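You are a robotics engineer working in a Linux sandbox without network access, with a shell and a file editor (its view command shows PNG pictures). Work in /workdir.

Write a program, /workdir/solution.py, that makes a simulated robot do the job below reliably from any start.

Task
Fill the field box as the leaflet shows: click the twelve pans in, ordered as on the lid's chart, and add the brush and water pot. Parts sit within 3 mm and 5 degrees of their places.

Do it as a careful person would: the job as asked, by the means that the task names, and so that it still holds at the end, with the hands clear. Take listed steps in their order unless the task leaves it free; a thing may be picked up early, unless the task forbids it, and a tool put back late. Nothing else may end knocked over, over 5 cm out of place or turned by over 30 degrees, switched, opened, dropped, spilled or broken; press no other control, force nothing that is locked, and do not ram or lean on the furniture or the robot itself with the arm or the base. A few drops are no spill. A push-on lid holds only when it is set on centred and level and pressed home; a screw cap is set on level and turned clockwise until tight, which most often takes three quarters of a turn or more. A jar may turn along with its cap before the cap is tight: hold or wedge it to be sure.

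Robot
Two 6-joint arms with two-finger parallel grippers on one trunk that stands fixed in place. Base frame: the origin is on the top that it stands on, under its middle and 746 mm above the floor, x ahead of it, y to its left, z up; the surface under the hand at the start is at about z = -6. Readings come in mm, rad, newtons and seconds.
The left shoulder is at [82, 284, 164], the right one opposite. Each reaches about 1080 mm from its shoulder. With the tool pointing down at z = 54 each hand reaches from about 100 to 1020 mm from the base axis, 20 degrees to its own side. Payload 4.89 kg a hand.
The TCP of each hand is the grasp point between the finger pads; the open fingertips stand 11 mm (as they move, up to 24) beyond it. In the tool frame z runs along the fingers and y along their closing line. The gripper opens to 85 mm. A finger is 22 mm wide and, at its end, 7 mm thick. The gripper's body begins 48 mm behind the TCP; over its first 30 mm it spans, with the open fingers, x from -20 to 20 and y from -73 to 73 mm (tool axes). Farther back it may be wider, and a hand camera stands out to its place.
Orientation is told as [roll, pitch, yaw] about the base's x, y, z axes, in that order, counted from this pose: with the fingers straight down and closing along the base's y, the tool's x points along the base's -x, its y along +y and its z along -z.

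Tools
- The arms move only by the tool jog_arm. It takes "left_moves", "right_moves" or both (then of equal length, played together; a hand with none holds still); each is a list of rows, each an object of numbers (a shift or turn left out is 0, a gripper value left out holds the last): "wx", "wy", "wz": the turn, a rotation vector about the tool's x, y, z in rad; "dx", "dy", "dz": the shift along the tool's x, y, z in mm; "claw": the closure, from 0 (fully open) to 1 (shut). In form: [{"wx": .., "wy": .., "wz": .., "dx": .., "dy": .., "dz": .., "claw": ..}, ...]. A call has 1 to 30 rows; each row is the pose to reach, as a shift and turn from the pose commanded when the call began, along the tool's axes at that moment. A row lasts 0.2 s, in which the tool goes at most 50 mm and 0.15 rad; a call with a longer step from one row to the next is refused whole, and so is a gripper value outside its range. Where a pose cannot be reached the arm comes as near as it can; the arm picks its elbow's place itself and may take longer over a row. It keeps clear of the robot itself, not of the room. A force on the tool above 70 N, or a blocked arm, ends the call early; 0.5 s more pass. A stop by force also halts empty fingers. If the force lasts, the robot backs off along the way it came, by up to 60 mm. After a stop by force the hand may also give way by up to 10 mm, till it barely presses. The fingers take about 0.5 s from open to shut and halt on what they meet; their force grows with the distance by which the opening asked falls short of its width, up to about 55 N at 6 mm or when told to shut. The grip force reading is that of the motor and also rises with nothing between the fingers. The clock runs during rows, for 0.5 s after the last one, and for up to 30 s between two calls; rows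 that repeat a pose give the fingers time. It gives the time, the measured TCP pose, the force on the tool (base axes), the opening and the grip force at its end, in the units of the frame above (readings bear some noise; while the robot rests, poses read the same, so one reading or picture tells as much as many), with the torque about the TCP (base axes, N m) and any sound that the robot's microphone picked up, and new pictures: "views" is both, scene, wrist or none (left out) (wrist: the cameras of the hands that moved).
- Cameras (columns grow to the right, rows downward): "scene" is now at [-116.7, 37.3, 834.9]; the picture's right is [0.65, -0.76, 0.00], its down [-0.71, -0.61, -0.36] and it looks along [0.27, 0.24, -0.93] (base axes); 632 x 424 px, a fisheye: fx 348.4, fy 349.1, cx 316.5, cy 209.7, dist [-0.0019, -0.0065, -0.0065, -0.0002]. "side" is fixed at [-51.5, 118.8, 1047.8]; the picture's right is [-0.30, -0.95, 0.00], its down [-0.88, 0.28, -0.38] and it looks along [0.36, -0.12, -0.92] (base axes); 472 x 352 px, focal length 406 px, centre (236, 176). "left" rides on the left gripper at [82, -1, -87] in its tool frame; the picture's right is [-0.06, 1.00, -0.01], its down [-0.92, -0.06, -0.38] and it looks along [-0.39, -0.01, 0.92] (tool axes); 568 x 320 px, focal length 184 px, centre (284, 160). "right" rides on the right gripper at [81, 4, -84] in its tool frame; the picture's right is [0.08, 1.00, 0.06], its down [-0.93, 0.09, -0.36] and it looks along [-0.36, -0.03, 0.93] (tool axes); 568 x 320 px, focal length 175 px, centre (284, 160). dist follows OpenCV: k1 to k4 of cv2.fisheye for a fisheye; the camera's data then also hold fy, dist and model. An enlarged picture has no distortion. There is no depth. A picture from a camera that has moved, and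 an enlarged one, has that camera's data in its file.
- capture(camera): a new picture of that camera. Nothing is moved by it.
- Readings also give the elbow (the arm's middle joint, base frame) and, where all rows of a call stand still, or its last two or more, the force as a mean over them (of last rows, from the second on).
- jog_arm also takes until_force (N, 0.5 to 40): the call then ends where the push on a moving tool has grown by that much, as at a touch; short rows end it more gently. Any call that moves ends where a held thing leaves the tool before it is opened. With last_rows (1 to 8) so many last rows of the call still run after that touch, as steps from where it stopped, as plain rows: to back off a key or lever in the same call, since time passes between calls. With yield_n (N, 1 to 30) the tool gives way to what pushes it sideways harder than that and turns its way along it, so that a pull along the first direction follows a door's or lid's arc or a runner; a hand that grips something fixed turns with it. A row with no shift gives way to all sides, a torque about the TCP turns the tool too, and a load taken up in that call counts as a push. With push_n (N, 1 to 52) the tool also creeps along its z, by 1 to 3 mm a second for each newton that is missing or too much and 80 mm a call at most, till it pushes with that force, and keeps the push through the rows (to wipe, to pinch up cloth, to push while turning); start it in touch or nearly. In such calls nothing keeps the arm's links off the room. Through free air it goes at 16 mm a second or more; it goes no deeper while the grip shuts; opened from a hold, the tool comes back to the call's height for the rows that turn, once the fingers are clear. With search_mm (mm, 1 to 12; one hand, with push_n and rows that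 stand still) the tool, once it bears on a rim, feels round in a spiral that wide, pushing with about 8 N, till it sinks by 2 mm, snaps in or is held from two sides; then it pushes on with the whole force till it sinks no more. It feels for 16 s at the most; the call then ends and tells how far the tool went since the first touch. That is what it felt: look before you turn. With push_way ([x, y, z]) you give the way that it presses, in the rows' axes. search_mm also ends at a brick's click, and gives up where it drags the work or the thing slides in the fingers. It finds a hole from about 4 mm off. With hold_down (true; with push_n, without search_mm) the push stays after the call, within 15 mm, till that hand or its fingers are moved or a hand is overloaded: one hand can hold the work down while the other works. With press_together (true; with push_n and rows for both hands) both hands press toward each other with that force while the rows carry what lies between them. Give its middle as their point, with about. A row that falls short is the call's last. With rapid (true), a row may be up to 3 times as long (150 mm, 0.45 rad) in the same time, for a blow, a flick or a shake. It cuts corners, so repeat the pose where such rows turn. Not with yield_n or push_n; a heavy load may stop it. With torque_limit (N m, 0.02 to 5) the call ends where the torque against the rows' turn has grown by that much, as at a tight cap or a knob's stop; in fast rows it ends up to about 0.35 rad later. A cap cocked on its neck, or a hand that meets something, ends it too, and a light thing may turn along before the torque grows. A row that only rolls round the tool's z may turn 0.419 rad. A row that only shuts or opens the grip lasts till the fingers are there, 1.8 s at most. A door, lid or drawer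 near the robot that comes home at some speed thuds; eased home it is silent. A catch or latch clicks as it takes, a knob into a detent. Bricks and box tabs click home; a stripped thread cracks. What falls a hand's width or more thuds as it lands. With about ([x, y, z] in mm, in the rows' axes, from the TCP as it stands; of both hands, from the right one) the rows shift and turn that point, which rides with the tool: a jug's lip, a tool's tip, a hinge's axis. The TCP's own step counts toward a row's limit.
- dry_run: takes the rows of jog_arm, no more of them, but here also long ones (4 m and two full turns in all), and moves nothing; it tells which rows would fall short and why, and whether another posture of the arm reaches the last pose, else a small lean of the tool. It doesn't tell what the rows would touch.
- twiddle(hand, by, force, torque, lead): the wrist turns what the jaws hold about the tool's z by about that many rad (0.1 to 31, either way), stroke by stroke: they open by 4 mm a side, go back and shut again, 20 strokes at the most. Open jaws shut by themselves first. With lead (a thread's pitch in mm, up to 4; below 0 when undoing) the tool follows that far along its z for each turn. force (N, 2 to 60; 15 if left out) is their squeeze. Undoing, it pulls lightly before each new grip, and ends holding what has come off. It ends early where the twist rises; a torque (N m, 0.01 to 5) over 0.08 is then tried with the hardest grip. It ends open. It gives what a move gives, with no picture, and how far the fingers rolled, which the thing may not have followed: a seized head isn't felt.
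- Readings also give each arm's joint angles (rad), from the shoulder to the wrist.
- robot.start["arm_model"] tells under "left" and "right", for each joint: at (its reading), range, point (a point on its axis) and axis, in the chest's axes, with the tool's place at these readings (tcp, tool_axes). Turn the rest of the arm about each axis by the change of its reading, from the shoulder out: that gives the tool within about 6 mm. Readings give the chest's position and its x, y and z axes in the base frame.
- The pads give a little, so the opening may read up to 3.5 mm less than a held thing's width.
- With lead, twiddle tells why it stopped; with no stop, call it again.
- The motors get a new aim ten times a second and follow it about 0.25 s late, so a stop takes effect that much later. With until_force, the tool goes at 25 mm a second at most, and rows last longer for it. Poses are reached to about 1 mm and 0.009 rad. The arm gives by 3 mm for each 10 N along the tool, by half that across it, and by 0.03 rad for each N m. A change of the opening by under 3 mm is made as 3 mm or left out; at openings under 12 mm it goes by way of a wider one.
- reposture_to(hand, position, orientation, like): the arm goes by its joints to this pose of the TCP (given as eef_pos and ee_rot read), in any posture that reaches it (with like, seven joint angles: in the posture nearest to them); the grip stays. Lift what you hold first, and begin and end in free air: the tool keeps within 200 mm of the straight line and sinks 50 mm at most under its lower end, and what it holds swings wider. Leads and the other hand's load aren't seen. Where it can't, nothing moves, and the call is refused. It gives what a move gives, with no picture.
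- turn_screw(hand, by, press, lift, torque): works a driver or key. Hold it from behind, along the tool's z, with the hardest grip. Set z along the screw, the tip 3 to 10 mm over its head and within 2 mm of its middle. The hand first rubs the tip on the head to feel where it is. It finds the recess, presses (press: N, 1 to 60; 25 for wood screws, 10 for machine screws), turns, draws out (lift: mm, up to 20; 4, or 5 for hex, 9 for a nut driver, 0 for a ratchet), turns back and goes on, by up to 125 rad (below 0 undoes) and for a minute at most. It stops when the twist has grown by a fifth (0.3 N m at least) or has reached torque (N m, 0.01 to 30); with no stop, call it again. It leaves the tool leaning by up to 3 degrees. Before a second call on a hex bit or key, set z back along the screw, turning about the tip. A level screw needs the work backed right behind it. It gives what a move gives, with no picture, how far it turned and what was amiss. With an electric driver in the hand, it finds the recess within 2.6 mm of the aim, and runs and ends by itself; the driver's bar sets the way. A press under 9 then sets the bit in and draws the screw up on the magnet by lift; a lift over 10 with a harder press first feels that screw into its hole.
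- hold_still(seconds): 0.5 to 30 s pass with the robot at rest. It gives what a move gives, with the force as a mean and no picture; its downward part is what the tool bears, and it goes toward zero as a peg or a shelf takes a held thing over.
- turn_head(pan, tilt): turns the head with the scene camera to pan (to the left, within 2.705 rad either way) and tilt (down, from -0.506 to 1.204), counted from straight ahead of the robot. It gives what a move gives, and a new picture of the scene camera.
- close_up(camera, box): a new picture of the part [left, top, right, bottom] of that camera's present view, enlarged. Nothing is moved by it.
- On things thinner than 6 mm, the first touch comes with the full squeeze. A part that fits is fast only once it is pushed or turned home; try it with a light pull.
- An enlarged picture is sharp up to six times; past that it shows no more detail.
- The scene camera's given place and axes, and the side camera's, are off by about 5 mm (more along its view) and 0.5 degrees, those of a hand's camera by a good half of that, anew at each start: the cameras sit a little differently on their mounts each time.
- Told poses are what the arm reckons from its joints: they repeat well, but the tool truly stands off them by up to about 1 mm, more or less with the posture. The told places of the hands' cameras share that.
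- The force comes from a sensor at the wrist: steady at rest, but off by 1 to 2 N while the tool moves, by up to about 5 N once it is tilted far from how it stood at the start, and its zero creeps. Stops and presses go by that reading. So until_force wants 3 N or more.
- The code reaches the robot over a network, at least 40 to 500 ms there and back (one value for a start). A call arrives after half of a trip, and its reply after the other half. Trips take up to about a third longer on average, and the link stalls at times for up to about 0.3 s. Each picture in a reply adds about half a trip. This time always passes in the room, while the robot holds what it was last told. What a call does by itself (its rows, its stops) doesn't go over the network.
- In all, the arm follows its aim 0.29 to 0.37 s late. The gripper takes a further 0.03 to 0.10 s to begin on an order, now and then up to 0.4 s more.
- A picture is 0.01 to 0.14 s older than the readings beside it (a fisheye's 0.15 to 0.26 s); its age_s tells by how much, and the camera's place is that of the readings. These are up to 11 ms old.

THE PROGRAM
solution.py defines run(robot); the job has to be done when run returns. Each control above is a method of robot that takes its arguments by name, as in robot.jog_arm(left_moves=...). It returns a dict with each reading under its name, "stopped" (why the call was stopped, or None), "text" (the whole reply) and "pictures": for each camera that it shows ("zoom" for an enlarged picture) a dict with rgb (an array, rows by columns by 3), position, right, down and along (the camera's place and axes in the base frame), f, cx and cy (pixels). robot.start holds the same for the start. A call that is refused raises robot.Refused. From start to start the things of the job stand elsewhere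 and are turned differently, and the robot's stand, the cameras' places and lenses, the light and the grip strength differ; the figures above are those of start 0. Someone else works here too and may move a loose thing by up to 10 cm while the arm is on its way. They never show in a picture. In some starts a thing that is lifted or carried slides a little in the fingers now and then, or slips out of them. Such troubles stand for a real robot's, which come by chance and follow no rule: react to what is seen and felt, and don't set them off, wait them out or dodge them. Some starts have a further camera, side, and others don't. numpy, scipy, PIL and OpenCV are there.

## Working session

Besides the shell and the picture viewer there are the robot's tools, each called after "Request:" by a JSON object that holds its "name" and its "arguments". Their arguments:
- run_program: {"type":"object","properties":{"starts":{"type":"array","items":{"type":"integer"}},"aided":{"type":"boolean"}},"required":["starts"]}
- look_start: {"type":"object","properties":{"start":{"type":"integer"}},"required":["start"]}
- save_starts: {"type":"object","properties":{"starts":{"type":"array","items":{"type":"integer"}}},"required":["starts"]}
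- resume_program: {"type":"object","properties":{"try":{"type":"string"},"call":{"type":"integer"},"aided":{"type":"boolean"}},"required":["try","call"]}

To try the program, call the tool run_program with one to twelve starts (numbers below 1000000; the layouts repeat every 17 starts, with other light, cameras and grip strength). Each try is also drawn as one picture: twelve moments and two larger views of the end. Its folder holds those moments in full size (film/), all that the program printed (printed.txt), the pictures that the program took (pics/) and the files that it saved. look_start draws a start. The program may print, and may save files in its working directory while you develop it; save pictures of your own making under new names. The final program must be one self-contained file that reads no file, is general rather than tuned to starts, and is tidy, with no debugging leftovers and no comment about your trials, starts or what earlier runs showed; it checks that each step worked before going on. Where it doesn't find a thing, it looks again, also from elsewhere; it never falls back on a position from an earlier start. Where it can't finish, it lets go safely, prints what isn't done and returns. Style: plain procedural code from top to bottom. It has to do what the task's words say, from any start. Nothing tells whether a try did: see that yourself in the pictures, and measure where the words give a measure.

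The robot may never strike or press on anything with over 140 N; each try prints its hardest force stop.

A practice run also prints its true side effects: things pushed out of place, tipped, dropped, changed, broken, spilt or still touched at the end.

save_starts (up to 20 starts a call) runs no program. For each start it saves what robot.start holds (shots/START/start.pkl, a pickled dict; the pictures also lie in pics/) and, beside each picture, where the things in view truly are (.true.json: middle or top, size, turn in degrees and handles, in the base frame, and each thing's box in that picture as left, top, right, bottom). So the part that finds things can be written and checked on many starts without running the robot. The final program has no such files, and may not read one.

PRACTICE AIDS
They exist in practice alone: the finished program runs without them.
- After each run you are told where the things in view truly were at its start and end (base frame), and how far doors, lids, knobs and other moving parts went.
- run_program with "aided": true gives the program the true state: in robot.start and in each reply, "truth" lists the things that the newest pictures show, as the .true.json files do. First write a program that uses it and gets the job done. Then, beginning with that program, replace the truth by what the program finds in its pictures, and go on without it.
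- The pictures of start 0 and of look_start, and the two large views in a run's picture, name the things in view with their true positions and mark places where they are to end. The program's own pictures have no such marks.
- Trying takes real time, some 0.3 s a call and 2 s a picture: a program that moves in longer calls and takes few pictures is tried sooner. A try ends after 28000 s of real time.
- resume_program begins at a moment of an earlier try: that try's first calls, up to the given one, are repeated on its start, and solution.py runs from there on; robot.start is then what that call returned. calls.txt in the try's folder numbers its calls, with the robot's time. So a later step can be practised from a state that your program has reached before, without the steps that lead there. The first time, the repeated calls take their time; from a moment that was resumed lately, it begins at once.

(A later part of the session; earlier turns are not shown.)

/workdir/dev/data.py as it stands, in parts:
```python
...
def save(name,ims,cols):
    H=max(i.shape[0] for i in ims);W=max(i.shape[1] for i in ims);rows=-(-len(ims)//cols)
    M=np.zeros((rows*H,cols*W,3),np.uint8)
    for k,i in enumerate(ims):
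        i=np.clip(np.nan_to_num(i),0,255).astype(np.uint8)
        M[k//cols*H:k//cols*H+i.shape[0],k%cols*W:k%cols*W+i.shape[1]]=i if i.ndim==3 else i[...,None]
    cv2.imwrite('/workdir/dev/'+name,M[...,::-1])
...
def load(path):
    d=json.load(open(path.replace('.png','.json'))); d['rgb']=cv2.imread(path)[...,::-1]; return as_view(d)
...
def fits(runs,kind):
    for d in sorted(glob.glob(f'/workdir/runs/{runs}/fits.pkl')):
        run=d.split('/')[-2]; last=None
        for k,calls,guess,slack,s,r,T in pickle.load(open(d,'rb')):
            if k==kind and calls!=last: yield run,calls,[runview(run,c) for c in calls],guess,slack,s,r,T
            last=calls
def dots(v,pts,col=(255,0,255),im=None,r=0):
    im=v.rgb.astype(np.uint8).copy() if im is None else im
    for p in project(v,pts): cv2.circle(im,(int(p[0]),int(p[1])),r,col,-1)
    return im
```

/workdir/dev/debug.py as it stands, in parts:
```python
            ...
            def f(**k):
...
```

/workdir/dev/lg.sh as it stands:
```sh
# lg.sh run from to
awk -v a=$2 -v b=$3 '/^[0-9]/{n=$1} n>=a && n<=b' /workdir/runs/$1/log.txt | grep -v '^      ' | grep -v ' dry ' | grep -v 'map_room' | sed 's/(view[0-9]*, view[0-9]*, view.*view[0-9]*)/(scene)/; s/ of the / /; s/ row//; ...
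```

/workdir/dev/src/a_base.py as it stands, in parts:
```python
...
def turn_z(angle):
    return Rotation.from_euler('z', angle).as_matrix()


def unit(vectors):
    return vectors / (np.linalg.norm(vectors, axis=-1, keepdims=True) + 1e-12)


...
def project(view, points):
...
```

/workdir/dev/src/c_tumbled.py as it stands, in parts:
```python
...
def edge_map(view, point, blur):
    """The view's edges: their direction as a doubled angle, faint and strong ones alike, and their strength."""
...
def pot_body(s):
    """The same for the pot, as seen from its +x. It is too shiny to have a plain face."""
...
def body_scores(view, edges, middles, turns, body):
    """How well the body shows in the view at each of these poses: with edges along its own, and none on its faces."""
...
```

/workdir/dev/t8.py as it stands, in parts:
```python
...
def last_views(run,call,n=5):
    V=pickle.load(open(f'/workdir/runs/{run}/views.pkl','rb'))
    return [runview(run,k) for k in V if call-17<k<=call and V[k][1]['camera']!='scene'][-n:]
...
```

```bash
cd /workdir/dev; cat src/f_job.py
```

```text
def grip_on(job, part, thing, hand, turn, lean, slide, spare, rise):
    """One way to take the thing. It is direct if, so held, it can go into the box or, if it has tumbled, be rolled."""
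    shape, s = SHAPES[thing.kind], job.box[4]
    crosswise = thing.kind != 'pot' and abs(np.sin(turn)) > 0.5
    width = s * (np.ptp(shape.ends) if crosswise else shape.width)
    along = slide - 13 * lean
    if thing.kind in ROLLED:
        direct = turn == rise == 0 and lean < 0 and slide == -5 and np.hypot(*thing.pose[3:5]) < 0.3
    else:
        direct = not (crosswise or lean or slide or rise)
        along += direct * part.off_centre * (SIDE[hand] if thing.kind == 'pan' else np.cos(turn))
    depth = shape.grip_depth * s - 9 * abs(lean) - rise
    tips = chained(chained(thing.pose, level_pose([0, 0, 0], turn)), np.array([along, 0, -depth, 0, lean, 0]))
    return SimpleNamespace(hand=hand, pose=chained(tips, level_pose([0, 0, fingertip(width)], 0)), width=width,
                           direct=direct, lean=lean, slide=slide, spare=spare, rise=rise,
                           bite=depth + 11 * abs(np.sin(lean)))


def approach(job, part, thing):
    """Chooses the best grip within reach and takes the open hand above it."""
    points = obstacles(job, thing)

    def cost(grip):
        arm_room = min(arm_gap(job, grip.hand, raised(grip.pose, up), points) for up in (0, HOVER))
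        finger_room = finger_gap(grip.pose, grip.width + grip.spare, np.vstack([points, thing.rims]))
        swing = abs(unwound(job, grip.hand, grip.pose)[5] - job.pose[grip.hand][5])
        misses = [np.cos(grip.pose[5] - pose[5]) ** 2 + np.allclose(grip.pose[3:], pose[3:], atol=0.15)
                  for pose in job.missed if apart(pose, grip.pose) < 25]
        return (3 * (not grip.direct) + 3 * abs(grip.lean) + (grip.slide != 0) - 0.2 * grip.spare + grip.rise
                + 0.1 * swing + 0.5 * (job.busy != grip.hand) + np.clip(-SIDE[grip.hand] * thing.pose[1] / 80, 0, 2)
                + 0.5 * max(5 - arm_room, 0) + 2 * max(1.5 + len(misses) - finger_room, 0) + 6 * (finger_room < -1)
                + 2 * sum(misses))

    shape = SHAPES[thing.kind]
    turns = np.linspace(0, 2 * np.pi, shape.turns, endpoint=False)
    choices = product(SIDE, turns, LEANS, shape.slides, (10, 4), (0, 4))
    grips = [grip_on(job, part, thing, *choice) for choice in choices]
    for grip in sorted((grip for grip in grips if grip.bite > 1.8), key=cost):
        if travel(job, grip.hand, raised(grip.pose, HOVER), WIDE, [grip.pose]):
            return grip
    raise RuntimeError(f'the {part.name} is out of reach')


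def rims_near(job, view, thing, half):
    """Points on the trays' rims round the thing. A tray's outline is its foot from outside, its rim from inside."""
    known = np.vstack([obstacles(job) - [0, 0, down] for down in (0, 5, 10)]
                      + [share * outline_of(job, other.kind, other.pose) + (1 - share) * other.pose[:3]
                         for other in job.things for share in (0.2, 0.6)])
    rims = []
    for height, side in ((job.table, -1), (job.table + TRAY_RIM, 1)):
        plan = plan_of([view], np.r_[thing.pose[:2], height], (half, half), 1.0)
        warmth = cv2.GaussianBlur(np.log((plan.rgb[..., 0] + 8) / (plan.rgb[..., 2] + 8)), (0, 0), 1)
        slope = np.stack([*np.gradient(warmth)[::-1], 0 * warmth], -1)
        steep = np.linalg.norm(slope, axis=-1)
        edge = plan.seen & (steep > 0.09) & (side * (slope * (plan.points - view.origin)).sum(-1) > 0)
        points, outward = plan.points[edge], slope[edge] / steep[edge][:, None]
        new = (cdist(points, on_level(view, project(view, known), height)).min(1) > 4) & ~over_box(job, points)
        rims += [points[new], points[new] - 4 * outward[new]]
    return np.vstack(rims) * [1, 1, 0] + [0, 0, job.table + TRAY_RIM]


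def ground_under(job, thing):
    """Points on the table, the tray or the box's floor round the thing."""
    foot = chained(thing.pose, level_pose([0, 0, -SHAPES[thing.kind].height * job.box[4]], 0))
    height = min(outline_of(job, thing.kind, foot)[:, 2].min(), job.box[2])
    return np.r_[foot[:2], height] + np.array(list(product(range(-30, 31, 3), range(-30, 31, 3), [0])))


def measure_upright(job, views, thing):
    sight = views[-1].origin - thing.pose[:3]
    slack = [5, 5, 10, 0.3 * (thing.kind == 'pan'), 0.3, 0.2]
    fits = [FITS[thing.kind](views, thing.pose + level_pose(sight * up / sight[2], 0), slack, job.box[4])
            for up in (0, 8, 16)]
    thing.pose, quality = max(fits, key=lambda fit: fit[1])
    if quality < 0.55 or thing.kind == 'pot' and thing.pose[2] < job.table + 30 * job.box[4]:
        forget(job, thing)
        return None
    return thing


def measure_tumbled(job, hand, views, thing):
    """Takes more views from all round, and fits the thing's body to them."""
    yaw, s = job.pose[hand][5], job.box[4]
    for turn in (1.6, 3.1, -1.6):
        stand = level_pose(thing.pose[:3] + [0, 0, HOVER + 20], yaw + turn)
        if arm_gap(job, hand, stand, job.leaflet) > 10 and travel(job, hand, stand):
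            views = views + [look(job, hand, thing.pose[:3] + circle(70))]
    body = BODIES[SHAPES[thing.kind].upright](s)
    spread = np.array(list(product(range(-12, 13, 4), range(-12, 13, 4), range(-8, 13, 5))))
    seeds = np.r_[thing.pose[:2], job.table + body.height] + spread
    for found, _ in tumbled_things(job, views, body, seeds, thing.pose[5]):
        if found.kind == 'wall':
            found.pose = toward_bottom(views, found.pose, s)
        if found.kind == 'back':
            view = facing_view(views, found.pose)
            top, quality = fit_pan([view], found.pose, [3, 3, 3, 0.2, 0.2, 0.1], s)
            found.gaps = colour_gaps(job, view, top)
            if quality > 0.7 and found.gaps.min() < 0.2:
                found.kind, found.pose = 'pan', top
        job.things.append(found)
        return found
    return None


def inspect(job, hand, thing):
    """Measures the thing under the hand from two sides or more; gives None if it is not there."""
    above, views = job.pose[hand], []
    half = 110 if thing.kind == 'brush' else 70
    stands = [chained(above, level_pose([0, aside, 0], 0)) for aside in (-45, 45)]
    for stand in sorted(stands, key=lambda stand: -min(arm_gap(job, hand, stand, job.leaflet), 40) - stand[2]):
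        if travel(job, hand, stand):
            views.append(look(job, hand, thing.pose[:3] + circle(half)))
            break
    travel(job, hand, above)
    views.append(look(job, hand, thing.pose[:3] + circle(half)))
    forget(job, thing)
    kind, reach = SHAPES[thing.kind].upright, 18 if thing.kind in ROLLED else 30
    seen = notice(job, views[-1:], np.r_[thing.pose[:2], job.table], (half, half), [kind])
    found = min(seen, key=lambda other: apart(other.pose, thing.pose), default=None)
    found = measure_upright(job, views, found) if found and apart(found.pose, thing.pose) < reach else None
    if not found and kind in BODIES and (thing.kind in ROLLED or from_slips(job, thing) < 120 or doubts_on(job, thing)):
        found = measure_tumbled(job, hand, views, thing)
    if not found:
        job.doubts.append(thing)
        job.missed.append(above)
        return None
    if found.kind != 'brush' and np.hypot(*found.pose[3:5]) < 0.13:
        found.pose[3:5] = 0
    found.rims = np.vstack([rims_near(job, views[-1], found, half - 25), ground_under(job, found)])
    return found


def pick_up(job, part, thing):
    """Looks at the thing closely and lifts it; tells whether it is in the hand."""
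    thing = inspect(job, approach(job, part, thing).hand, thing)
    if not thing or wanted(job, part) is not thing:
        return False
    if part.clicked and apart(thing.pose, place_of(job, part)) < 9:
        part.done = True
        forget(job, thing)
        return False
    grip = approach(job, part, thing)
    hand, up = grip.hand, level_pose(turn_of(thing.pose).apply([0, 0, 1]), 0)
    shift(job, hand, grip.pose + 30 * up, grip.width + grip.spare)
    short = lower(job, hand, grip.pose, 3) / up[2]
    round_it = short < np.clip(grip.bite - 1.5, 2, 6)
    if round_it:
        shift(job, hand, grip.pose + (short + 0.5 if job.reading['stopped'] else 0) * up, grip.width - SQUEEZE)
    if not round_it or abs(width_of(job, hand) - grip.width) > 2.2:
        if width_of(job, hand) < grip.width - 2.2:
            job.doubts.append(thing)
        job.missed.append(grip.pose)
        let_go(job, hand, grip.width + grip.spare)
        return False
    job.held = SimpleNamespace(thing=thing, grip=grip, pose=chained(inverse(job.pose[hand]), thing.pose))
    forget(job, thing)
    shift(job, hand, raised(grip.pose, HOVER), step=20, settle=0)
    return still_held(job)


def still_held(job):
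    if job.held and width_of(job, job.held.grip.hand) < job.held.grip.width - 2.4:
        job.slips.append(job.pose[job.held.grip.hand])
        job.held = None
    return job.held is not None


def let_go(job, hand, opening):
    shift(job, hand, job.pose[hand], opening)
    job.held = None
    shift(job, hand, raised(job.pose[hand], HOVER), step=15, settle=0)


def measure_held(job):
    """Looks how the thing sits in the fingers; tells whether it could be made out."""
    hand, kind = job.held.grip.hand, job.held.thing.kind
    tool = job.pose[hand]
    guess = chained(tool, job.held.pose)
    view = look(job, hand, guess[:3] + circle(25 - SHAPES[kind].ends[0]))
    slack = [4, 4, 0.3, 0, 0.005, 0.05] if kind == 'brush' else [4, 4, 6, 0.02, 0.3, 0.05]
    pose, quality = FITS[kind]([view], guess, slack, job.box[4])
    if quality < (0.45 if kind == 'brush' else 0.55):
        return False
    job.held.pose = chained(inverse(tool), pose)
    return True


def tool_for(job, pose):
    """The tool's pose that puts the held thing at this pose, or at one that looks the same."""
    hand, kind = job.held.grip.hand, job.held.thing.kind
    turns = np.linspace(0, 2 * np.pi, {'pan': 2, 'brush': 1, 'pot': 72}[kind], endpoint=False)
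    tools = [chained(chained(pose, level_pose([0, 0, 0], turn)), inverse(job.held.pose)) for turn in turns]
    return max(tools, key=lambda tool: SIDE[hand] * np.cos(tool[5] - pose[5]))


def set_down(job, part):
    """Puts the held thing on a clear spot where a direct grip can take it, and rolls it on if it has tumbled."""
    hand, thing, s = job.held.grip.hand, job.held.thing, job.box[4]
    shape, points = SHAPES[thing.kind], obstacles(job)
    clutter = np.vstack([points, job.clutter])[:, :2]
    roll = ROLL * (thing.kind in ROLLED and job.held.grip.direct)
    height = job.table + s * (shape.height * np.cos(roll) + shape.ends[1] * np.sin(roll))
    job.awkward.append(thing.pose)
    options = []
    for x, y, yaw in product(range(180, 441, 20), range(-300, 301, 20), np.arange(4) * np.pi / 2):
        spot = level_pose([x, y, height], yaw)
        if from_arms(job, spot[:3]) < 290 or over_box(job, spot[:3]):
            continue
        goal = chained(spot + [0, 0, 0, 0, roll, 0], inverse(job.held.pose))
        there = SimpleNamespace(kind=thing.kind, pose=spot)
        again = grip_on(job, part, there, hand, 0, -0.35 * (thing.kind in ROLLED), 0, 0, 0).pose
        room = cdist(outline_of(job, thing.kind, spot)[::4, :2], clutter).min()
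        arm_room = min(arm_gap(job, hand, pose, points) for pose in (goal, again))
        swing = abs(unwound(job, hand, goal)[5] - job.pose[hand][5])
        cost = (max(30 - room, 0) + max(15 - arm_room, 0) + 0.02 * np.hypot(x - 330, y - SIDE[hand] * 150)
                + 0.5 * swing + 5 * sum(apart(spot, pose) < 30 for pose in job.awkward))
        options.append((cost, yaw, goal, again))
    while options:
        _, yaw, goal, again = min(options, key=lambda option: option[0])
        options = [option for option in options if option[1] != yaw or apart(option[2], goal) > 50]
        if travel(job, hand, raised(goal, HOVER), onward=[goal, again]):
            if lower(job, hand, raised(goal, -6), 3) < 20 and still_held(job):
                middle = placed(chained(job.pose[hand], job.held.pose), [0, 0, -s * shape.height / 2])
                thing.kind, thing.rims = ROLLED[thing.kind] if roll else thing.kind, NOWHERE
                thing.pose = raised(level_pose(middle, yaw), s * SHAPES[thing.kind].height / 2)
                job.things.insert(0, thing)
                let_go(job, hand, width_of(job, hand) + 10)
                return
            shift(job, hand, raised(goal, HOVER), settle=0)
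        if not still_held(job):
            return
    put_back(job)


def put_back(job):
    """Lets go of what is held where it was taken from."""
    if still_held(job):
        grip = job.held.grip
        travel(job, grip.hand, raised(grip.pose, HOVER))
        lower(job, grip.hand, raised(job.pose[grip.hand], job.table - job.pose[grip.hand][2]), 3)
        let_go(job, grip.hand, grip.width + grip.spare)


def push(job, hand, unloaded, most, lowest):
    """Presses down step by step till there is a click, that much force or the tool is that low; then eases off."""
    aim = job.pose[hand][:3]
    for _ in range(16):
        force = force_on(job, hand) - unloaded
        if 'snap' in job.heard or force[2] > most or job.pose[hand][2] < lowest:
            break
        # The arm bends sideways under the load, so each step also gives way to the side force.
        step = np.r_[force[:2] / 6, -2.2]
        shift(job, hand, job.pose[hand] + level_pose(step, 0), settle=0)
        aim = job.pose[hand][:3] if job.reading['stopped'] else aim + step
    sunk = job.pose[hand][2] < lowest
    shift(job, hand, job.pose[hand] + level_pose(job.pose[hand][:3] - aim, 0), step=4, settle=0)
    return sunk


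def press_on_rim(job, part, hand):
    """For clips too stiff for the grip: lets go of the pan and presses on it with the fingertips."""
    let_go(job, hand, width_of(job, hand) + 6)
    top = raised(level_pose(place_of(job, part)[:3], job.pose[hand][5]), fingertip(15))
    shift(job, hand, raised(top, 12), 15)
    unloaded = force_on(job, hand)
    if lower(job, hand, raised(top, -2), 1) < 7:
        push(job, hand, unloaded, 58, top[2] - 2)


def press_home(job, part, goal):
    """Lowers the part into its place and presses, a pan till it clicks; tells whether it is home."""
    hand = job.held.grip.hand
    job.heard = ''
    if not shift(job, hand, raised(goal, 16)):
        return False
    if part.kind == 'pot':
        shift(job, hand, raised(goal, 14), 0)
    unloaded = force_on(job, hand)
    on_edge = lower(job, hand, raised(goal, -4), 1.5) > 7
    if part.kind == 'pan':
        shift(job, hand, job.pose[hand], 0, settle=1)
    elif part.kind == 'pot' and on_edge:
        shift(job, hand, job.pose[hand], push_n=8, search_mm=5)
    sunk = push(job, hand, unloaded, 15, goal[2] + 3.5) and still_held(job)
    if part.kind != 'pan':
        return sunk
    if sunk:
        push(job, hand, unloaded, 50, goal[2])
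        if 'snap' not in job.heard and still_held(job):
            press_on_rim(job, part, hand)
    part.clicked = 'snap' in job.heard
    return part.clicked


def put_in(job, part):
    """Carries the held part to its place and seats it, or else sets it down to be taken anew."""
    hand = job.held.grip.hand
    for _ in range(2 if job.held.grip.direct and job.held.thing.kind == part.kind else 0):
        goal = tool_for(job, place_of(job, part))
        height = goal[2] - job.box[2] + HOVER - 5
        if not (sight_box(job, hand, goal[5] - job.box[3], height) and still_held(job) and measure_held(job)):
            break
        goal = tool_for(job, place_of(job, part))
        depth = place_of(job, part)[2] - goal[2] + fingertip(job.held.grip.width) + 11 * abs(goal[4])
        if abs(goal[3:5]).max() > 0.15 or not 0.45 < depth / SHAPES[part.kind].grip_depth / job.box[4] < 1.58:
            break
        if shift(job, hand, raised(goal, 35), settle=0) and press_home(job, part, goal):
            if job.held:
                let_go(job, hand, width_of(job, hand) + 6)
            return True
        shift(job, hand, np.r_[job.pose[hand][:2], goal[2] + HOVER, job.pose[hand][3:]], step=15)
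        if not still_held(job):
            break
    if still_held(job):
        set_down(job, part)
    return False


def check(job, parts):
    """Looks whether these parts sit in their places."""
    hand = job.busy or 'right'
    if not sight_box(job, hand, np.pi * (hand == 'right'), 100, WIDE):
        raise RuntimeError('the box is not to be seen any more')
    for part in parts:
        place = place_of(job, part)
        if part.kind == 'pot':
            travel(job, hand, job.pose[hand] + level_pose(place[:3] - job.box[:3], 0))
        view = look(job, hand, place[:3] + circle(25 - SHAPES[part.kind].ends[0]))
        pose, quality = FITS[part.kind]([view], place, [3, 3, 0.5, 0.02, 0.05, 0.1], job.box[4])
        miss = chained(inverse(place), pose)
        part.done = quality > 0.55 and np.linalg.norm(miss[:3]) < 2.5 and np.linalg.norm(miss[3:]) < 0.08


def fill_in(job, part):
    """Brings the part into its place, however often it has to be looked for and taken anew."""
    job.missed, job.awkward, job.doubts = [], [], []
    moved = apart(job.box, job.earlier.box) + 150 * abs(wrap(job.box[3] - job.earlier.box[3]))
    if moved > 4 or part.kind == 'pot' and match(job, part):
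        job.earlier = SimpleNamespace(views=head_views(job), box=job.box)
    for _ in range(25):
        if pick_up(job, part, search(job, part)) and put_in(job, part):
            check(job, [part])
        if part.done:
            return
    raise RuntimeError(f'the {part.name} would not go in')


def list_parts():
    """The parts in the leaflet's order, each with its place in the box."""
    parts = [dict(kind='pan', name=f'pan {column + 1} of the {"back" if row > 0 else "front"} row', seat=seat,
                  place=[(column - 2.5) * 23.6, 30.2 * row, 11], off_centre=OFF_CENTRE[column])
             for seat, (row, column) in enumerate(SEATS)]
    parts.append(dict(kind='brush', name='brush', place=[-20.2, 0, 12.7], off_centre=8))
    parts.append(dict(kind='pot', name='water pot', place=[114.7, 0, 31.6], off_centre=0))
    return [SimpleNamespace(done=False, clicked=False, **part) for part in parts]


def begin(robot):
    job = SimpleNamespace(robot=robot, reading=robot.start, heard='', parts=list_parts(), things=[], held=None,
                          busy=None, trail=[], box=None, table=0.0, leaflet=NOWHERE, clutter=None, ends={},
                          missed=[], awkward=[], doubts=[], slips=[], earlier=None,
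                          pose={}, shoulder={}, lens={}, fix={}, gauge={}, chart={})
    for hand in SIDE:
        job.pose[hand] = read_pose(job, hand)
        job.shoulder[hand] = np.add(robot.start['chest position'], robot.start['arm_model'][hand]['point'][0])
        view = as_view(robot.start['pictures'].get(hand) or robot.capture(camera=hand)['pictures'][hand])
        axes = tool_axes(job.pose[hand])
        view.origin, view.axes = axes.T @ (view.origin - job.pose[hand][:3]), axes.T @ view.axes
        job.lens[hand] = view
    return job


def attempt(job, step, *details):
    """Does one step; if it can't be finished, says why and frees the hand."""
    try:
        step(job, *details)
        return True
    except (RuntimeError, job.robot.Refused) as trouble:
        print('Trouble:', trouble)
        put_back(job)
        return False


def run(robot):
    job = begin(robot)
    missing = job.parts
    if attempt(job, set_up):
        for _ in range(3):
            for part in missing:
                attempt(job, fill_in, part)
            attempt(job, check, [part for part in job.parts if part.done])
            missing = [part for part in job.parts if not part.done]
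            if not missing:
                break
    for hand in SIDE:
        park(job, hand)
    print('Not in place: ' + ', '.join(part.name for part in missing) if missing else 'The field box is filled.')
```

```bash
cd /workdir/dev; cat t8.py; echo ------; cat t9.py; echo ------; cat data.py; echo -----; cat debug.py; echo ----; cat x_t.py; cat mkres.py; cat build.sh; cat pl.sh
```

```text
from data import *
def last_views(run,call,n=5):
    V=pickle.load(open(f'/workdir/runs/{run}/views.pkl','rb'))
    return [runview(run,k) for k in V if call-17<k<=call and V[k][1]['camera']!='scene'][-n:]
if __name__=='__main__':
  ims=[]
  print(pickle.load(open('/workdir/runs/041_start103/fits.pkl','rb'))[0][-1]['steel water pot'])
  for call,p in ((247,[409,-108,18]),(276,[409,-108,18])):
    vs=last_views('041_start103',call); s=vs[0].box[4]; body=pot_body(s)
    seeds=np.array(p)+np.array(list(product(range(-8, 9, 4), range(-8, 9, 4), range(-5, 6, 5))))
    m,t,sc=fit_bodies(vs,seeds,vs[0].table,body)
    print(len(vs),s,vs[0].table,[(m[i],t[i][:,2],sc[i].round(2)) for i in range(3)])
    T=Rotation.from_euler('y',90,degrees=True).as_matrix()
    for v in vs[-2:]:
        e=edge_map(v,np.array(p),0.3)
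        q=project(v,np.array(p)); r=45*v.f/np.linalg.norm(v.origin-p)
        for im in (dots(v,m[0]+(body.rims*body.half)@t[0].T,r=1).astype(np.float32),np.dstack([np.hypot(e[...,0],e[...,1])*255,e[...,2]*255,0*e[...,2]])):
            ims.append(cv2.resize(cv2.getRectSubPix(im,(int(2*r),int(2*r)),tuple(map(float,q))),(280,280)))
  save('a.png',ims,4)
------
from t8 import *
for call,p in ((247,[409,-108]),(276,[409,-108]),(123,[287,-117]),(80,[325,-100]),(97,[325,-100]),(162,[325,-100]),(218,[325,-100]),(97,[290,-115]),(115,[290,-115]),(162,[315,-50])):
    vs=last_views('041_start103',call); s=vs[0].box[4]; body=pot_body(s)
    seeds=np.r_[p,vs[0].table+26]+np.array(list(product(range(-12, 13, 4), range(-12, 13, 4), range(-8, 13, 5))))
    m,t,sc=fit_bodies(vs,seeds,vs[0].table,body)
    print(call,len(vs),*[f'{m[i]} {t[i][:,2]} {sc[i]:.2f} |' for i in range(2)])
------
import pickle,glob,re,numpy as np,sys,cv2
np.set_printoptions(suppress=True,linewidth=200,precision=2)
for f in sorted(glob.glob('/workdir/dev/src/*.py')): exec(compile(open(f).read(),f,'exec'))
def sets(only=None):
    fs=sorted(glob.glob('/workdir/runs/*/D.pkl'),key=lambda f:int(re.search(r'start(\d+)',f)[1]))
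    for f in fs:
        n=int(re.search(r'start(\d+)',f)[1])
        if only and n not in only: continue
        P=pickle.load(open(f,'rb'))['pics']
        for v in P.values(): v.rgb=v.rgb.astype(np.float32)
        yield n,P
def save(name,ims,cols):
    H=max(i.shape[0] for i in ims);W=max(i.shape[1] for i in ims);rows=-(-len(ims)//cols)
    M=np.zeros((rows*H,cols*W,3),np.uint8)
    for k,i in enumerate(ims):
        i=np.clip(np.nan_to_num(i),0,255).astype(np.uint8)
        M[k//cols*H:k//cols*H+i.shape[0],k%cols*W:k%cols*W+i.shape[1]]=i if i.ndim==3 else i[...,None]
    cv2.imwrite('/workdir/dev/'+name,M[...,::-1])
import json
def load(path):
    d=json.load(open(path.replace('.png','.json'))); d['rgb']=cv2.imread(path)[...,::-1]; return as_view(d)
def runview(run,call):
    d=glob.glob(f'/workdir/runs/{run}')[0]; i,cam,box,table=pickle.load(open(d+'/views.pkl','rb'))[call]
    f=sorted(glob.glob(d+'/pics/*zoom.png'),key=lambda f:int(f.split('/')[-1].split('_')[0]))[i]
    return SimpleNamespace(**cam,rgb=cv2.imread(f)[...,::-1].astype(np.float32),box=box,table=table,file=f)
def fits(runs,kind):
    for d in sorted(glob.glob(f'/workdir/runs/{runs}/fits.pkl')):
        run=d.split('/')[-2]; last=None
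        for k,calls,guess,slack,s,r,T in pickle.load(open(d,'rb')):
            if k==kind and calls!=last: yield run,calls,[runview(run,c) for c in calls],guess,slack,s,r,T
            last=calls
def dots(v,pts,col=(255,0,255),im=None,r=0):
    im=v.rgb.astype(np.uint8).copy() if im is None else im
    for p in project(v,pts): cv2.circle(im,(int(p[0]),int(p[1])),r,col,-1)
    return im
-----


import time as _time, pickle as _pickle
np.set_printoptions(suppress=True, precision=2, linewidth=250, floatmode='maxprec')
_LOG = open('log.txt', 'w'); _T = {}; _J = []; _N = [0]; _PICS = [0]
def _log(*a): print(_N[0], *a, file=_LOG, flush=True)
def _f(v):
    if isinstance(v, np.ndarray): return '[' + ' '.join(f'{x:.1f}' if i < 3 else f'{x:.3f}' for i, x in enumerate(v.ravel()[:11])) + ']'
    if isinstance(v, (float, np.floating)): return f'{v:.2f}'
    if isinstance(v, (tuple, list)): return '(' + ', '.join(map(_f, v)) + ')'
    if isinstance(v, SimpleNamespace):
        d = vars(v)
        if 'robot' in d: return ''
        if 'rgb' in d: return f"view{d.get('call', '')}"
        if 'name' in d: return v.name
        if 'rims' in d: return f'{v.kind}{_f(v.pose)}' + (f'#{v.gaps.argmin()}:{v.gaps.min():.2f}/{np.sort(v.gaps)[1]:.2f}' if v.kind == 'pan' else '') + _err(v.kind, v.pose)
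        if 'slide' in d: return f'grip {v.hand} w{v.width:.0f} yaw {v.pose[5]:.2f} lean {v.lean} slide {v.slide} sp {v.spare} rise {v.rise} {v.direct}'
    return str(v)[:30]
def _err(kind, pose):
    c = placed(pose, _J[0].box[4] * np.array({'pan': [0, 0, -5.2], 'brush': [20.2, 0, 0], 'pot': [0, 0, -15.6], 'back': [0, 0, -5.2], 'flank': [0, 0, -9.5], 'end': [0, 0, -15], 'wall': [0, 0, -21]}[kind]))
    ts = [t for n, t in _T.items() if n.endswith(SHAPES[kind].upright)]
    if not ts: return ''
    t = min(ts, key=lambda t: np.linalg.norm(c - t['centre']))
    return f" ERR {t['name'][:6]} {_f(c - t['centre'])} {np.degrees(wrap(pose[5] - np.radians(t['yaw']), np.pi if kind == 'pan' else 2 * np.pi)):.0f} tilt {t['tilt']}"
def _wrap(name, before=False, extra=None):
    fn = globals()[name]
    def g(*a, **k):
        if before: _log('>', name, *map(_f, a))
        t = _time.process_time(); r = fn(*a, **k); t = _time.process_time() - t
        _log(name, *map(_f, a), '->', _f(r), extra(a, r) if extra else '', f'({t:.1f}s)' if t > 2 and not before else '')
        return r
    globals()[name] = g
for _n in 'approach inspect press_home lower'.split(): _wrap(_n)
for _n in 'fill_in set_down put_in pick_up'.split(): _wrap(_n, _n in ('fill_in', 'set_down'))
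for _n in 'sight_box follow_box find_box'.split(): _wrap(_n, extra=lambda a, r: _f(a[0].box))
_wrap('calibrate', extra=lambda a, r: _f(a[0].box) + _f(a[0].fix.get(a[1])))
_wrap('map_room', extra=lambda a, r: _f(a[0].leaflet[14:15]) + _f(list(a[0].ends.values())) + str(len(a[0].clutter)))
_wrap('check', extra=lambda a, r: str([p.done for p in a[1]]).replace('np.', ''))
_wrap('measure_held', extra=lambda a, r: _f(a[0].held.pose))
_notice = notice
def notice(job, views, *a):
    r = _notice(job, views, *a); _log('notice', _f(views[:1]), len(r), *['\n      ' + _f(t) for t in r]); return r
for _k in FITS:
    def _g(views, guess, slack, s, k=_k, fn=FITS[_k]):
        r = fn(views, guess, slack, s); _FITS.append((k, [v.call for v in views], guess, slack, s, r, dict(_T))); _log('   fit', k, _f(views), 'moved', _f(chained(inverse(guess), r[0])), 'q', _f(r[1]), _err(k, r[0])); return r
    FITS[_k] = _g
_look = look
def look(job, cam, pts):
    v = _look(job, cam, pts); v.call = _N[0]; _VIEWS[v.call] = (_PICS[0], {k: x for k, x in vars(v).items() if k != 'rgb'}, None if job.box is None else job.box.copy(), job.table); _PICS[0] += 1; return v
_FITS = []; _VIEWS = {}; _V = [0]
_press = press_home
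def press_home(*a):
    _V[0] = 1
    try: return _press(*a)
    finally: _V[0] = 0
_begin = begin
def begin(robot):
    job = _begin(robot); _J.append(job)
    class Spy:
        Refused = robot.Refused
        def __getattr__(s, n):
            def f(**k):
                _N[0] += 1; r = getattr(robot, n)(**k)
                for t in r.get('truth', []): _T[t['name']] = t
                h = 'left' if 'left_moves' in k else 'right'
                if n == 'dry_run' and 'fall short' in r['text']: _log('   dry', r['text'][27:90].replace('\n', ' '))
                if 'search_mm' in k: _log('SEARCH', r['text'][:300].replace('\n', ' '))
                if n == 'jog_arm':
                    F = r[h + '_wrist_force']
                    if r['stopped'] or r.get('heard') or np.linalg.norm(F) > 4 or _V[0]:
                        _log('   jog', h, r[h + '_eef_pos'], F, r[h + '_width'], str(r.get('heard') or '').upper(), 'touch' if 'as much as' in str(r['stopped']) else 'STOP ' + r['stopped'][:130] if r['stopped'] else '')
                return r
            return f
    job.robot = Spy(); return job
_run = run
def run(robot):
    try: _run(robot)
    finally: _pickle.dump(_VIEWS, open('views.pkl', 'wb')); _pickle.dump(_FITS, open('fits.pkl', 'wb'))

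_still = still_held
def still_held(job):
    held = job.held; r = _still(job)
    if held and not r:
        _log('LOST', held.thing.kind, _f(job.pose[held.grip.hand]), 'from', _f(held.thing.pose), 'boxXY', _f((job.pose[held.grip.hand][:3] - job.box[:3]) @ turn_z(job.box[3])))
    return r
_fill = fill_in
_NAMES = dict(zip([(r, c) for r in (1, -1) for c in range(6)], 'primrose,marigold,vermilion,magenta,violet,cobalt,turquoise,leaf green,buff,sepia,slate,lamp black'.split(',')))
def _true(part): return _T.get({'brush': 'travel brush', 'pot': 'steel water pot'}.get(part.kind) or _NAMES[SEATS[part.seat]] + ' paint pan')
_nt = notice_tumbled
def notice_tumbled(job, views, kind):
    t = _time.process_time(); _nt(job, views, kind); _log('notice_tumbled', _f(views[:1]), _f([t for t in job.things if t.kind in ROLLED]), f'({_time.process_time() - t:.0f}s)', 'TRUE', [(n[:5], t['centre'], t['tilt']) for n, t in _T.items() if n.endswith(kind) and t['tilt'] > 8])
_tp = tumbled_things
def tumbled_things(job, views, body, seeds, yaw):
    r = _tp(job, views, body, seeds, yaw)
    if r and (r[0][1] > 0.25 or len(views) > 1): _log('   blocks', _f(views), len(seeds), _f(r[0]))
    return r
_pick = pick_up
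def pick_up(job, *a):
    n = len(job.missed); r = _pick(job, *a)
    if len(job.missed) > n: _log('MISSED')
    if r: _log('   width', width_of(job, job.busy), _f(job.held.grip.width), job.reading[job.busy + '_grasp_force'])
    return r
_let = let_go
def let_go(job, hand, *a):
    _log('   let_go width', width_of(job, hand)); return _let(job, hand, *a)
_move = move; _LEAF = [None]
def move(job, hand, goals, *a, **k):
    P = split_way(job.pose[hand], goals, 25, 0.15)
    G = np.array([(lambda b, r: cdist(b, job.leaflet).min(1) - r)(*arm_balls(job, hand, p)) for p in P])
    if G.min() < 3: _log('   TIGHT', hand, f'{G.min():.0f} ball', G.min(0).argmin(), _f(P[G.min(1).argmin()]))
    t = _T.get('field box leaflet')
    if t and t['centre'] != _LEAF[0]:
        if _LEAF[0]: _log('LEAFLET MOVED', _LEAF[0], t['centre'])
        _LEAF[0] = t['centre']
    return _move(job, hand, goals, *a, **k)
----

_CAL = {'left': ([314.4, 9.8, 2.0, -1.464, 0.981], [0.7, 0.8, 0.1, 0.002, -0.0, -0.006]), 'right': ([315.1, 10.6, 2.9, -1.477, 0.981], [-0.1, 1.1, 7.0, -0.002, -0.001, 0.004])}
def calibrate(job, hand):
    box, fix = map(np.array, _CAL[hand]); job.fix[hand] = fix; job.gauge[hand] = box[[2, 4]]; job.table = box[2] - 6 * box[4]; job.box = box
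    sight_box(job, hand, np.pi, 100, WIDE)
    job.chart[hand] = read_chart([look(job, hand, in_box(job.box, rectangle(85, 60, 2, 0)[0] + [0, 130, 0]))], job.box)
    for p in job.parts[:13]: p.done = True
    return True
_fill2 = fill_in
def fill_in(job, part):
    if not part.done: _fill2(job, part)
_rng = np.random.default_rng(); _DROPPED = []; _put2 = put_in
def put_in(job, part):
    if part.kind != 'pot' or len(_DROPPED) >= 7 or not job.held.grip.direct or job.held.thing.kind != 'pot': return _put2(job, part)
    _DROPPED.append(part.name); h = job.held.grip.hand
    for _ in range(30):
        xy = [[_rng.uniform(-80, 80), _rng.uniform(-75, -60)], [_rng.uniform(-80, 80), _rng.uniform(-18, 18)], [_rng.uniform(80, 135), _rng.uniform(-40, 40)], [_rng.uniform(-80, 80), _rng.uniform(60, 75)]][_rng.integers(4)]
        pose = np.r_[in_box(job.box, [*xy, 0])[:2], job.table + 97, 0, 0, _rng.uniform(-1.6, 1.6)]
        way = level_pose(turn_z(_rng.uniform(0, 6.3))[:, 0] * _rng.uniform(0, 25), 0)
        if min(arm_gap(job, h, pose + k * way, obstacles(job)) for k in (-1, 1)) > 3 and travel(job, h, pose - way, onward=[pose + way]):
            shift(job, h, pose + way, 60); shift(job, h, raised(pose + way, 20), 0)
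            _log('INJECT'); still_held(job); park(job, h); job.robot.capture(camera='scene'); t = _true(part)
            _log('LANDED', part.kind, t['centre'], t['tilt'], _f((t['centre'] - job.box[:3]) @ turn_z(job.box[3])))
            job.missed, job.awkward, job.doubts = [], [], []
            return False
    return _put2(job, part)
_ov = overviews; _OV = [0]
def overviews(job):
    for i, o in enumerate(_ov(job)):
        if i == 1:
            _OV[0] += 1
            if _OV[0] > 1: raise SystemError('lost')
        yield o
import sys,re
run=sys.argv[1]; L=open(f'/workdir/runs/{run}/log.txt').read()
cal={h:(list(map(float,b.split())),list(map(float,f.split()))) for h,b,f in re.findall(r'calibrate  (\w+) -> True \[(.*?)\]\[(.*?)\]',L)}
print('resume at',re.search(r'^(\d+) > fill_in  water pot',L,flags=re.M)[1])
open('/workdir/dev/x_t.py','w').write(f'''
_CAL = {cal}
def calibrate(job, hand):
    box, fix = map(np.array, _CAL[hand]); job.fix[hand] = fix; job.gauge[hand] = box[[2, 4]]; job.table = box[2] - 6 * box[4]; job.box = box
    sight_box(job, hand, np.pi, 100, WIDE)
    job.chart[hand] = read_chart([look(job, hand, in_box(job.box, rectangle(85, 60, 2, 0)[0] + [0, 130, 0]))], job.box)
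    for p in job.parts[:13]: p.done = True
    return True
_fill2 = fill_in
def fill_in(job, part):
    if not part.done: _fill2(job, part)
_rng = np.random.default_rng(); _DROPPED = []; _put2 = put_in
def put_in(job, part):
    if part.kind != 'pot' or len(_DROPPED) >= {sys.argv[2]} or not job.held.grip.direct or job.held.thing.kind != 'pot': return _put2(job, part)
    _DROPPED.append(part.name); h = job.held.grip.hand
    for _ in range(30):
        xy = [[_rng.uniform(-80, 80), _rng.uniform(-75, -60)], [_rng.uniform(-80, 80), _rng.uniform(-18, 18)], [_rng.uniform(80, 135), _rng.uniform(-40, 40)], [_rng.uniform(-80, 80), _rng.uniform(60, 75)]][_rng.integers(4)]
        pose = np.r_[in_box(job.box, [*xy, 0])[:2], job.table + 97, 0, 0, _rng.uniform(-1.6, 1.6)]
        way = level_pose(turn_z(_rng.uniform(0, 6.3))[:, 0] * _rng.uniform(0, 25), 0)
        if min(arm_gap(job, h, pose + k * way, obstacles(job)) for k in (-1, 1)) > 3 and travel(job, h, pose - way, onward=[pose + way]):
            shift(job, h, pose + way, 60); shift(job, h, raised(pose + way, 20), 0)
            _log('INJECT'); still_held(job); park(job, h); job.robot.capture(camera='scene'); t = _true(part)
            _log('LANDED', part.kind, t['centre'], t['tilt'], _f((t['centre'] - job.box[:3]) @ turn_z(job.box[3])))
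            job.missed, job.awkward, job.doubts = [], [], []
            return False
    return _put2(job, part)
_ov = overviews; _OV = [0]
def overviews(job):
    for i, o in enumerate(_ov(job)):
        if i == 1:
            _OV[0] += 1
            if _OV[0] > 1: raise SystemError('lost')
        yield o
''')
cd /workdir/dev; if [ "$1" = final ]; then cat src/*.py > ../solution.py; else cat src/*.py debug.py $1 > ../solution.py; fi; python3 -m py_compile ../solution.py; wc -l ../solution.py
sh /workdir/dev/lg.sh $1 ${2:-30} ${3:-5000} 400 | grep 'LANDED\|inspect\|blocks\|tumbled\|MISSED\|STOP\|check\|approach\|held\|lower' | sed 's/notice_tumbled.*TRUE/NT/; s/approach grip/a/; s/ lean / l/; s/ slide / s/; s/ yaw / /; s/ERR [a-z ]*\[/E[/; s/lower \(left\|right\) \[\([^ ]* [^ ]*\) [^]]*\] [0-9.]* ->/lower \2 >/; s/check.*->/check/' | awk '/ a (left|right)/{if(p=="inspect")print; p="a"; next} {p=$2; print}' | cut -c1-130
```

```bash
cd /workdir/dev; cat > t9.py <<'E'
from t8 import *
ims=[]
print(pickle.load(open('/workdir/runs/041_start103/fits.pkl','rb'))[-1][-1]['steel water pot'])
for call,p in ((247,[409,-108,18]),):
    vs=last_views('041_start103',call); s=vs[0].box[4]; body=pot_body(s); p=np.array(p,float)
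    print(s,vs[0].table,len(vs))
    for v in vs:
        e=edge_map(v,p,0.6)
        best=[]
        for yaw in np.radians(np.arange(0,180,4)):
            T=turn_z(yaw)@Rotation.from_euler('y',90,degrees=True).as_matrix()
            M=p+np.array(list(product(range(-4,5),range(-4,5),[0])))
            sc=body_scores(v,e,M,np.repeat(T[None],len(M),0),body); best.append((sc.max(),np.degrees(yaw),M[sc.argmax()],T))
        b=max(best,key=lambda b:b[0]); print(b[:3],v.origin)
        T=b[3]; sight=unit(v.origin-b[2]); across=unit(np.cross(T[:,2],sight)); T=np.c_[np.cross(across,T[:,2]),across,T[:,2]]
        q=project(v,p); r=45*v.f/np.linalg.norm(v.origin-p)
        for im in (dots(v,b[2]+(body.rims*body.half)@T.T,r=2).astype(np.float32),):
            ims.append(cv2.resize(cv2.getRectSubPix(im,(int(2*r),int(2*r)),tuple(map(float,q))),(330,330)))
save('a.png',ims,3)
E
python3 t9.py
```

```text
{'name': 'steel water pot', 'centre': [409.0, -108.0, 18.0], 'size': [41.0, 41.0, 34.0], 'yaw': -90.0, 'tilt': 90, 'foot_top_z': [-8.0, 43.0]}
0.981 -2.986 5
(np.float64(0.15510236815216807), np.float64(160.0), array([ 405., -104.,   18.])) [ 339.55 -111.33  199.2 ]
(np.float64(0.4902291378560534), np.float64(176.0), array([ 410., -108.,   18.])) [355.05 -71.22 191.8 ]
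(np.float64(0.43880496262363694), np.float64(88.0), array([ 410., -112.,   18.])) [ 382.61 -184.03  193.34]
(np.float64(0.4502433667084822), np.float64(84.0), array([ 410., -108.,   18.])) [ 483.42 -141.66  193.54]
(np.float64(0.4529270309725071), np.float64(88.0), array([ 411., -107.,   18.])) [442.82 -34.28 193.53]
```

View /workdir/dev/a.png

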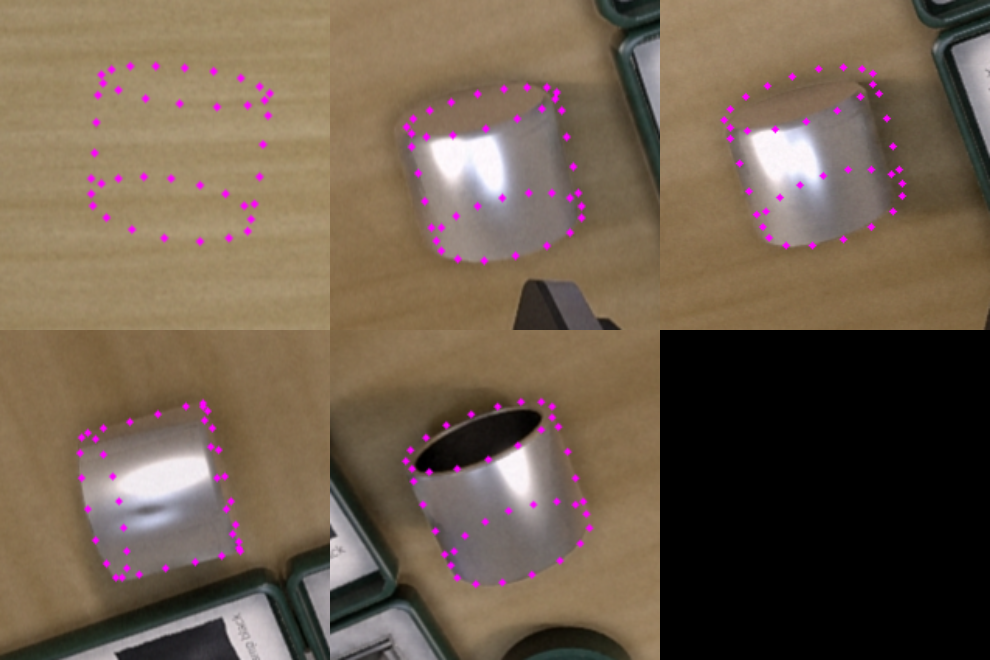

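```bash
cd /workdir/dev; ls ../runs/041_start103/pics | head -8; sh pl.sh 041_start103 0 400 | head -60
```

```text
1000_zoom.json
1000_zoom.png
1003_zoom.json
1003_zoom.png
1006_zoom.json
1006_zoom.png
1009_zoom.json
1009_zoom.png
49 inspect pot[301.0 -364.4 36.6 0 0 0] E[1.0 -0.4 1.3] -166 tilt 0 
51 a right w41 0.00 l0 s0 sp 10 rise 0 True 
53 lower 301.0 -364.4 > -0.24 
62 LANDED pot [287.0, -117.0, 19.0] 22 [127.5 -38.5 16.1]
80 inspect None (3.7s)
80 MISSED
97 inspect None (3.8s)
97 MISSED
115 inspect None (3.8s)
115 MISSED
123 inspect pot[281.8 -119.0 37.3 0 0 0] E[-5.2 -2.0 3.0] 125 tilt 22 
125 a right w41 0.00 l0 s0 sp 10 rise 0 True 
127 lower 281.8 -119.0 > 0.46 
136 LANDED pot [409.0, -108.0, 18.0] 90 [128.5 83.8 15.1]
162 inspect None (4.0s)
162 MISSED
189 inspect None (3.9s)
189 MISSED
218 inspect None (3.9s)
218 MISSED
229 blocks (view228) 435 (pot[410.6 -107.9 37.8 0 0.219 0.408] E[-1.5 -1.2 4.9] 113 tilt 90, 0.34)
229 NT [('steel', [409.0, -108.0, 18.0], 90)]
247 inspect None (2.1s)
247 MISSED
258 blocks (view257) 434 (wall[418.6 -106.2 42.1 -0 0.693 -0.066] E[-3.5 2.7 8.3] 86 tilt 90, 0.28)
258 NT [('steel', [409.0, -108.0, 18.0], 90)]
276 inspect None (2.0s)
276 MISSED
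317 inspect None (3.8s)
317 MISSED
```

```bash
cd /workdir/dev; ls ../runs/041_start103/pics/*png | xargs -n1 basename | sort -n | head -5; python3 - <<'E'
import re
s=open('data.py').read()
s=s.replace("""key=lambda f:int(f.split('/')[-1].split('_')[0]))[i]""","""key=lambda f:int(f.split('/')[-1].split('_')[0]))[-len(V):][i]""").replace("i,cam,box,table=pickle.load(open(d+'/views.pkl','rb'))[call]","V=pickle.load(open(d+'/views.pkl','rb')); i,cam,box,table=V[call]")
open('data.py','w').write(s)
E
python3 t9.py; sh lg.sh 041_start103 229 280 200 2>/dev/null || (cd ..; sh dev/lg.sh 041_start103 229 280 200)
```

```text
759_zoom.png
760_left.png
761_right.png
766_scene.png
767_zoom.png
{'name': 'steel water pot', 'centre': [409.0, -108.0, 18.0], 'size': [41.0, 41.0, 34.0], 'yaw': -90.0, 'tilt': 90, 'foot_top_z': [-8.0, 43.0]}
0.981 -2.986 5
(np.float64(0.5336302379261313), np.float64(0.0), array([ 411., -108.,   18.])) [ 339.55 -111.33  199.2 ]
(np.float64(0.5037128710937114), np.float64(92.0), array([ 413., -105.,   18.])) [355.05 -71.22 191.8 ]
(np.float64(0.4526714445085031), np.float64(0.0), array([ 410., -108.,   18.])) [ 382.61 -184.03  193.34]
(np.float64(0.4451662939188254), np.float64(0.0), array([ 411., -108.,   18.])) [ 483.42 -141.66  193.54]
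(np.float64(0.49679486361458586), np.float64(0.0), array([ 410., -108.,   18.])) [442.82 -34.28 193.53]
229 follow_box (scene) -> True [315.0 13.2 2.9 -1.489 0.981] 
229 notice (view222) 0
229 blocks (view228) 435 (pot[410.6 -107.9 37.8 0 0.219 0.408] ERR steel [-1.5 -1.2 4.9] 113 tilt 90, 0.34)
229 notice_tumbled (view222) () (3s) TRUE [('steel', [409.0, -108.0, 18.0], 90)]
231 approach grip right w41 yaw -0.39 lean 0 slide 0 sp 10 rise 0 True 
237 notice (view237) 0
247 inspect None (2.1s)
247 pick_up water pot pot[410.6 -107.9 37.8 0 0.219 0.408] ERR steel [-1.5 -1.2 4.9] 113 tilt 90 -> False (2.2s)
247 MISSED
258 follow_box (scene) -> True [315.0 13.2 2.9 -1.489 0.981] 
258 notice (view251) 0
258 blocks (view257) 434 (wall[418.6 -106.2 42.1 -0 0.693 -0.066] ERR steel [-3.5 2.7 8.3] 86 tilt 90, 0.28)
258 notice_tumbled (view251) (wall[418.6 -106.2 42.1 -0 0.693 -0.066] ERR steel [-3.5 2.7 8.3] 86 tilt 90) (3s) TRUE [('steel', [409.0, -108.0, 18.0], 90)]
260 approach grip right w32 yaw 1.50 lean 0 slide 0 sp 10 rise 0 False 
266 notice (view266) 0
276 inspect None (2.0s)
276 pick_up water pot wall[418.6 -106.2 42.1 -0 0.693 -0.066] ERR steel [-3.5 2.7 8.3] 86 tilt 90 -> False (2.3s)
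276 MISSED
```

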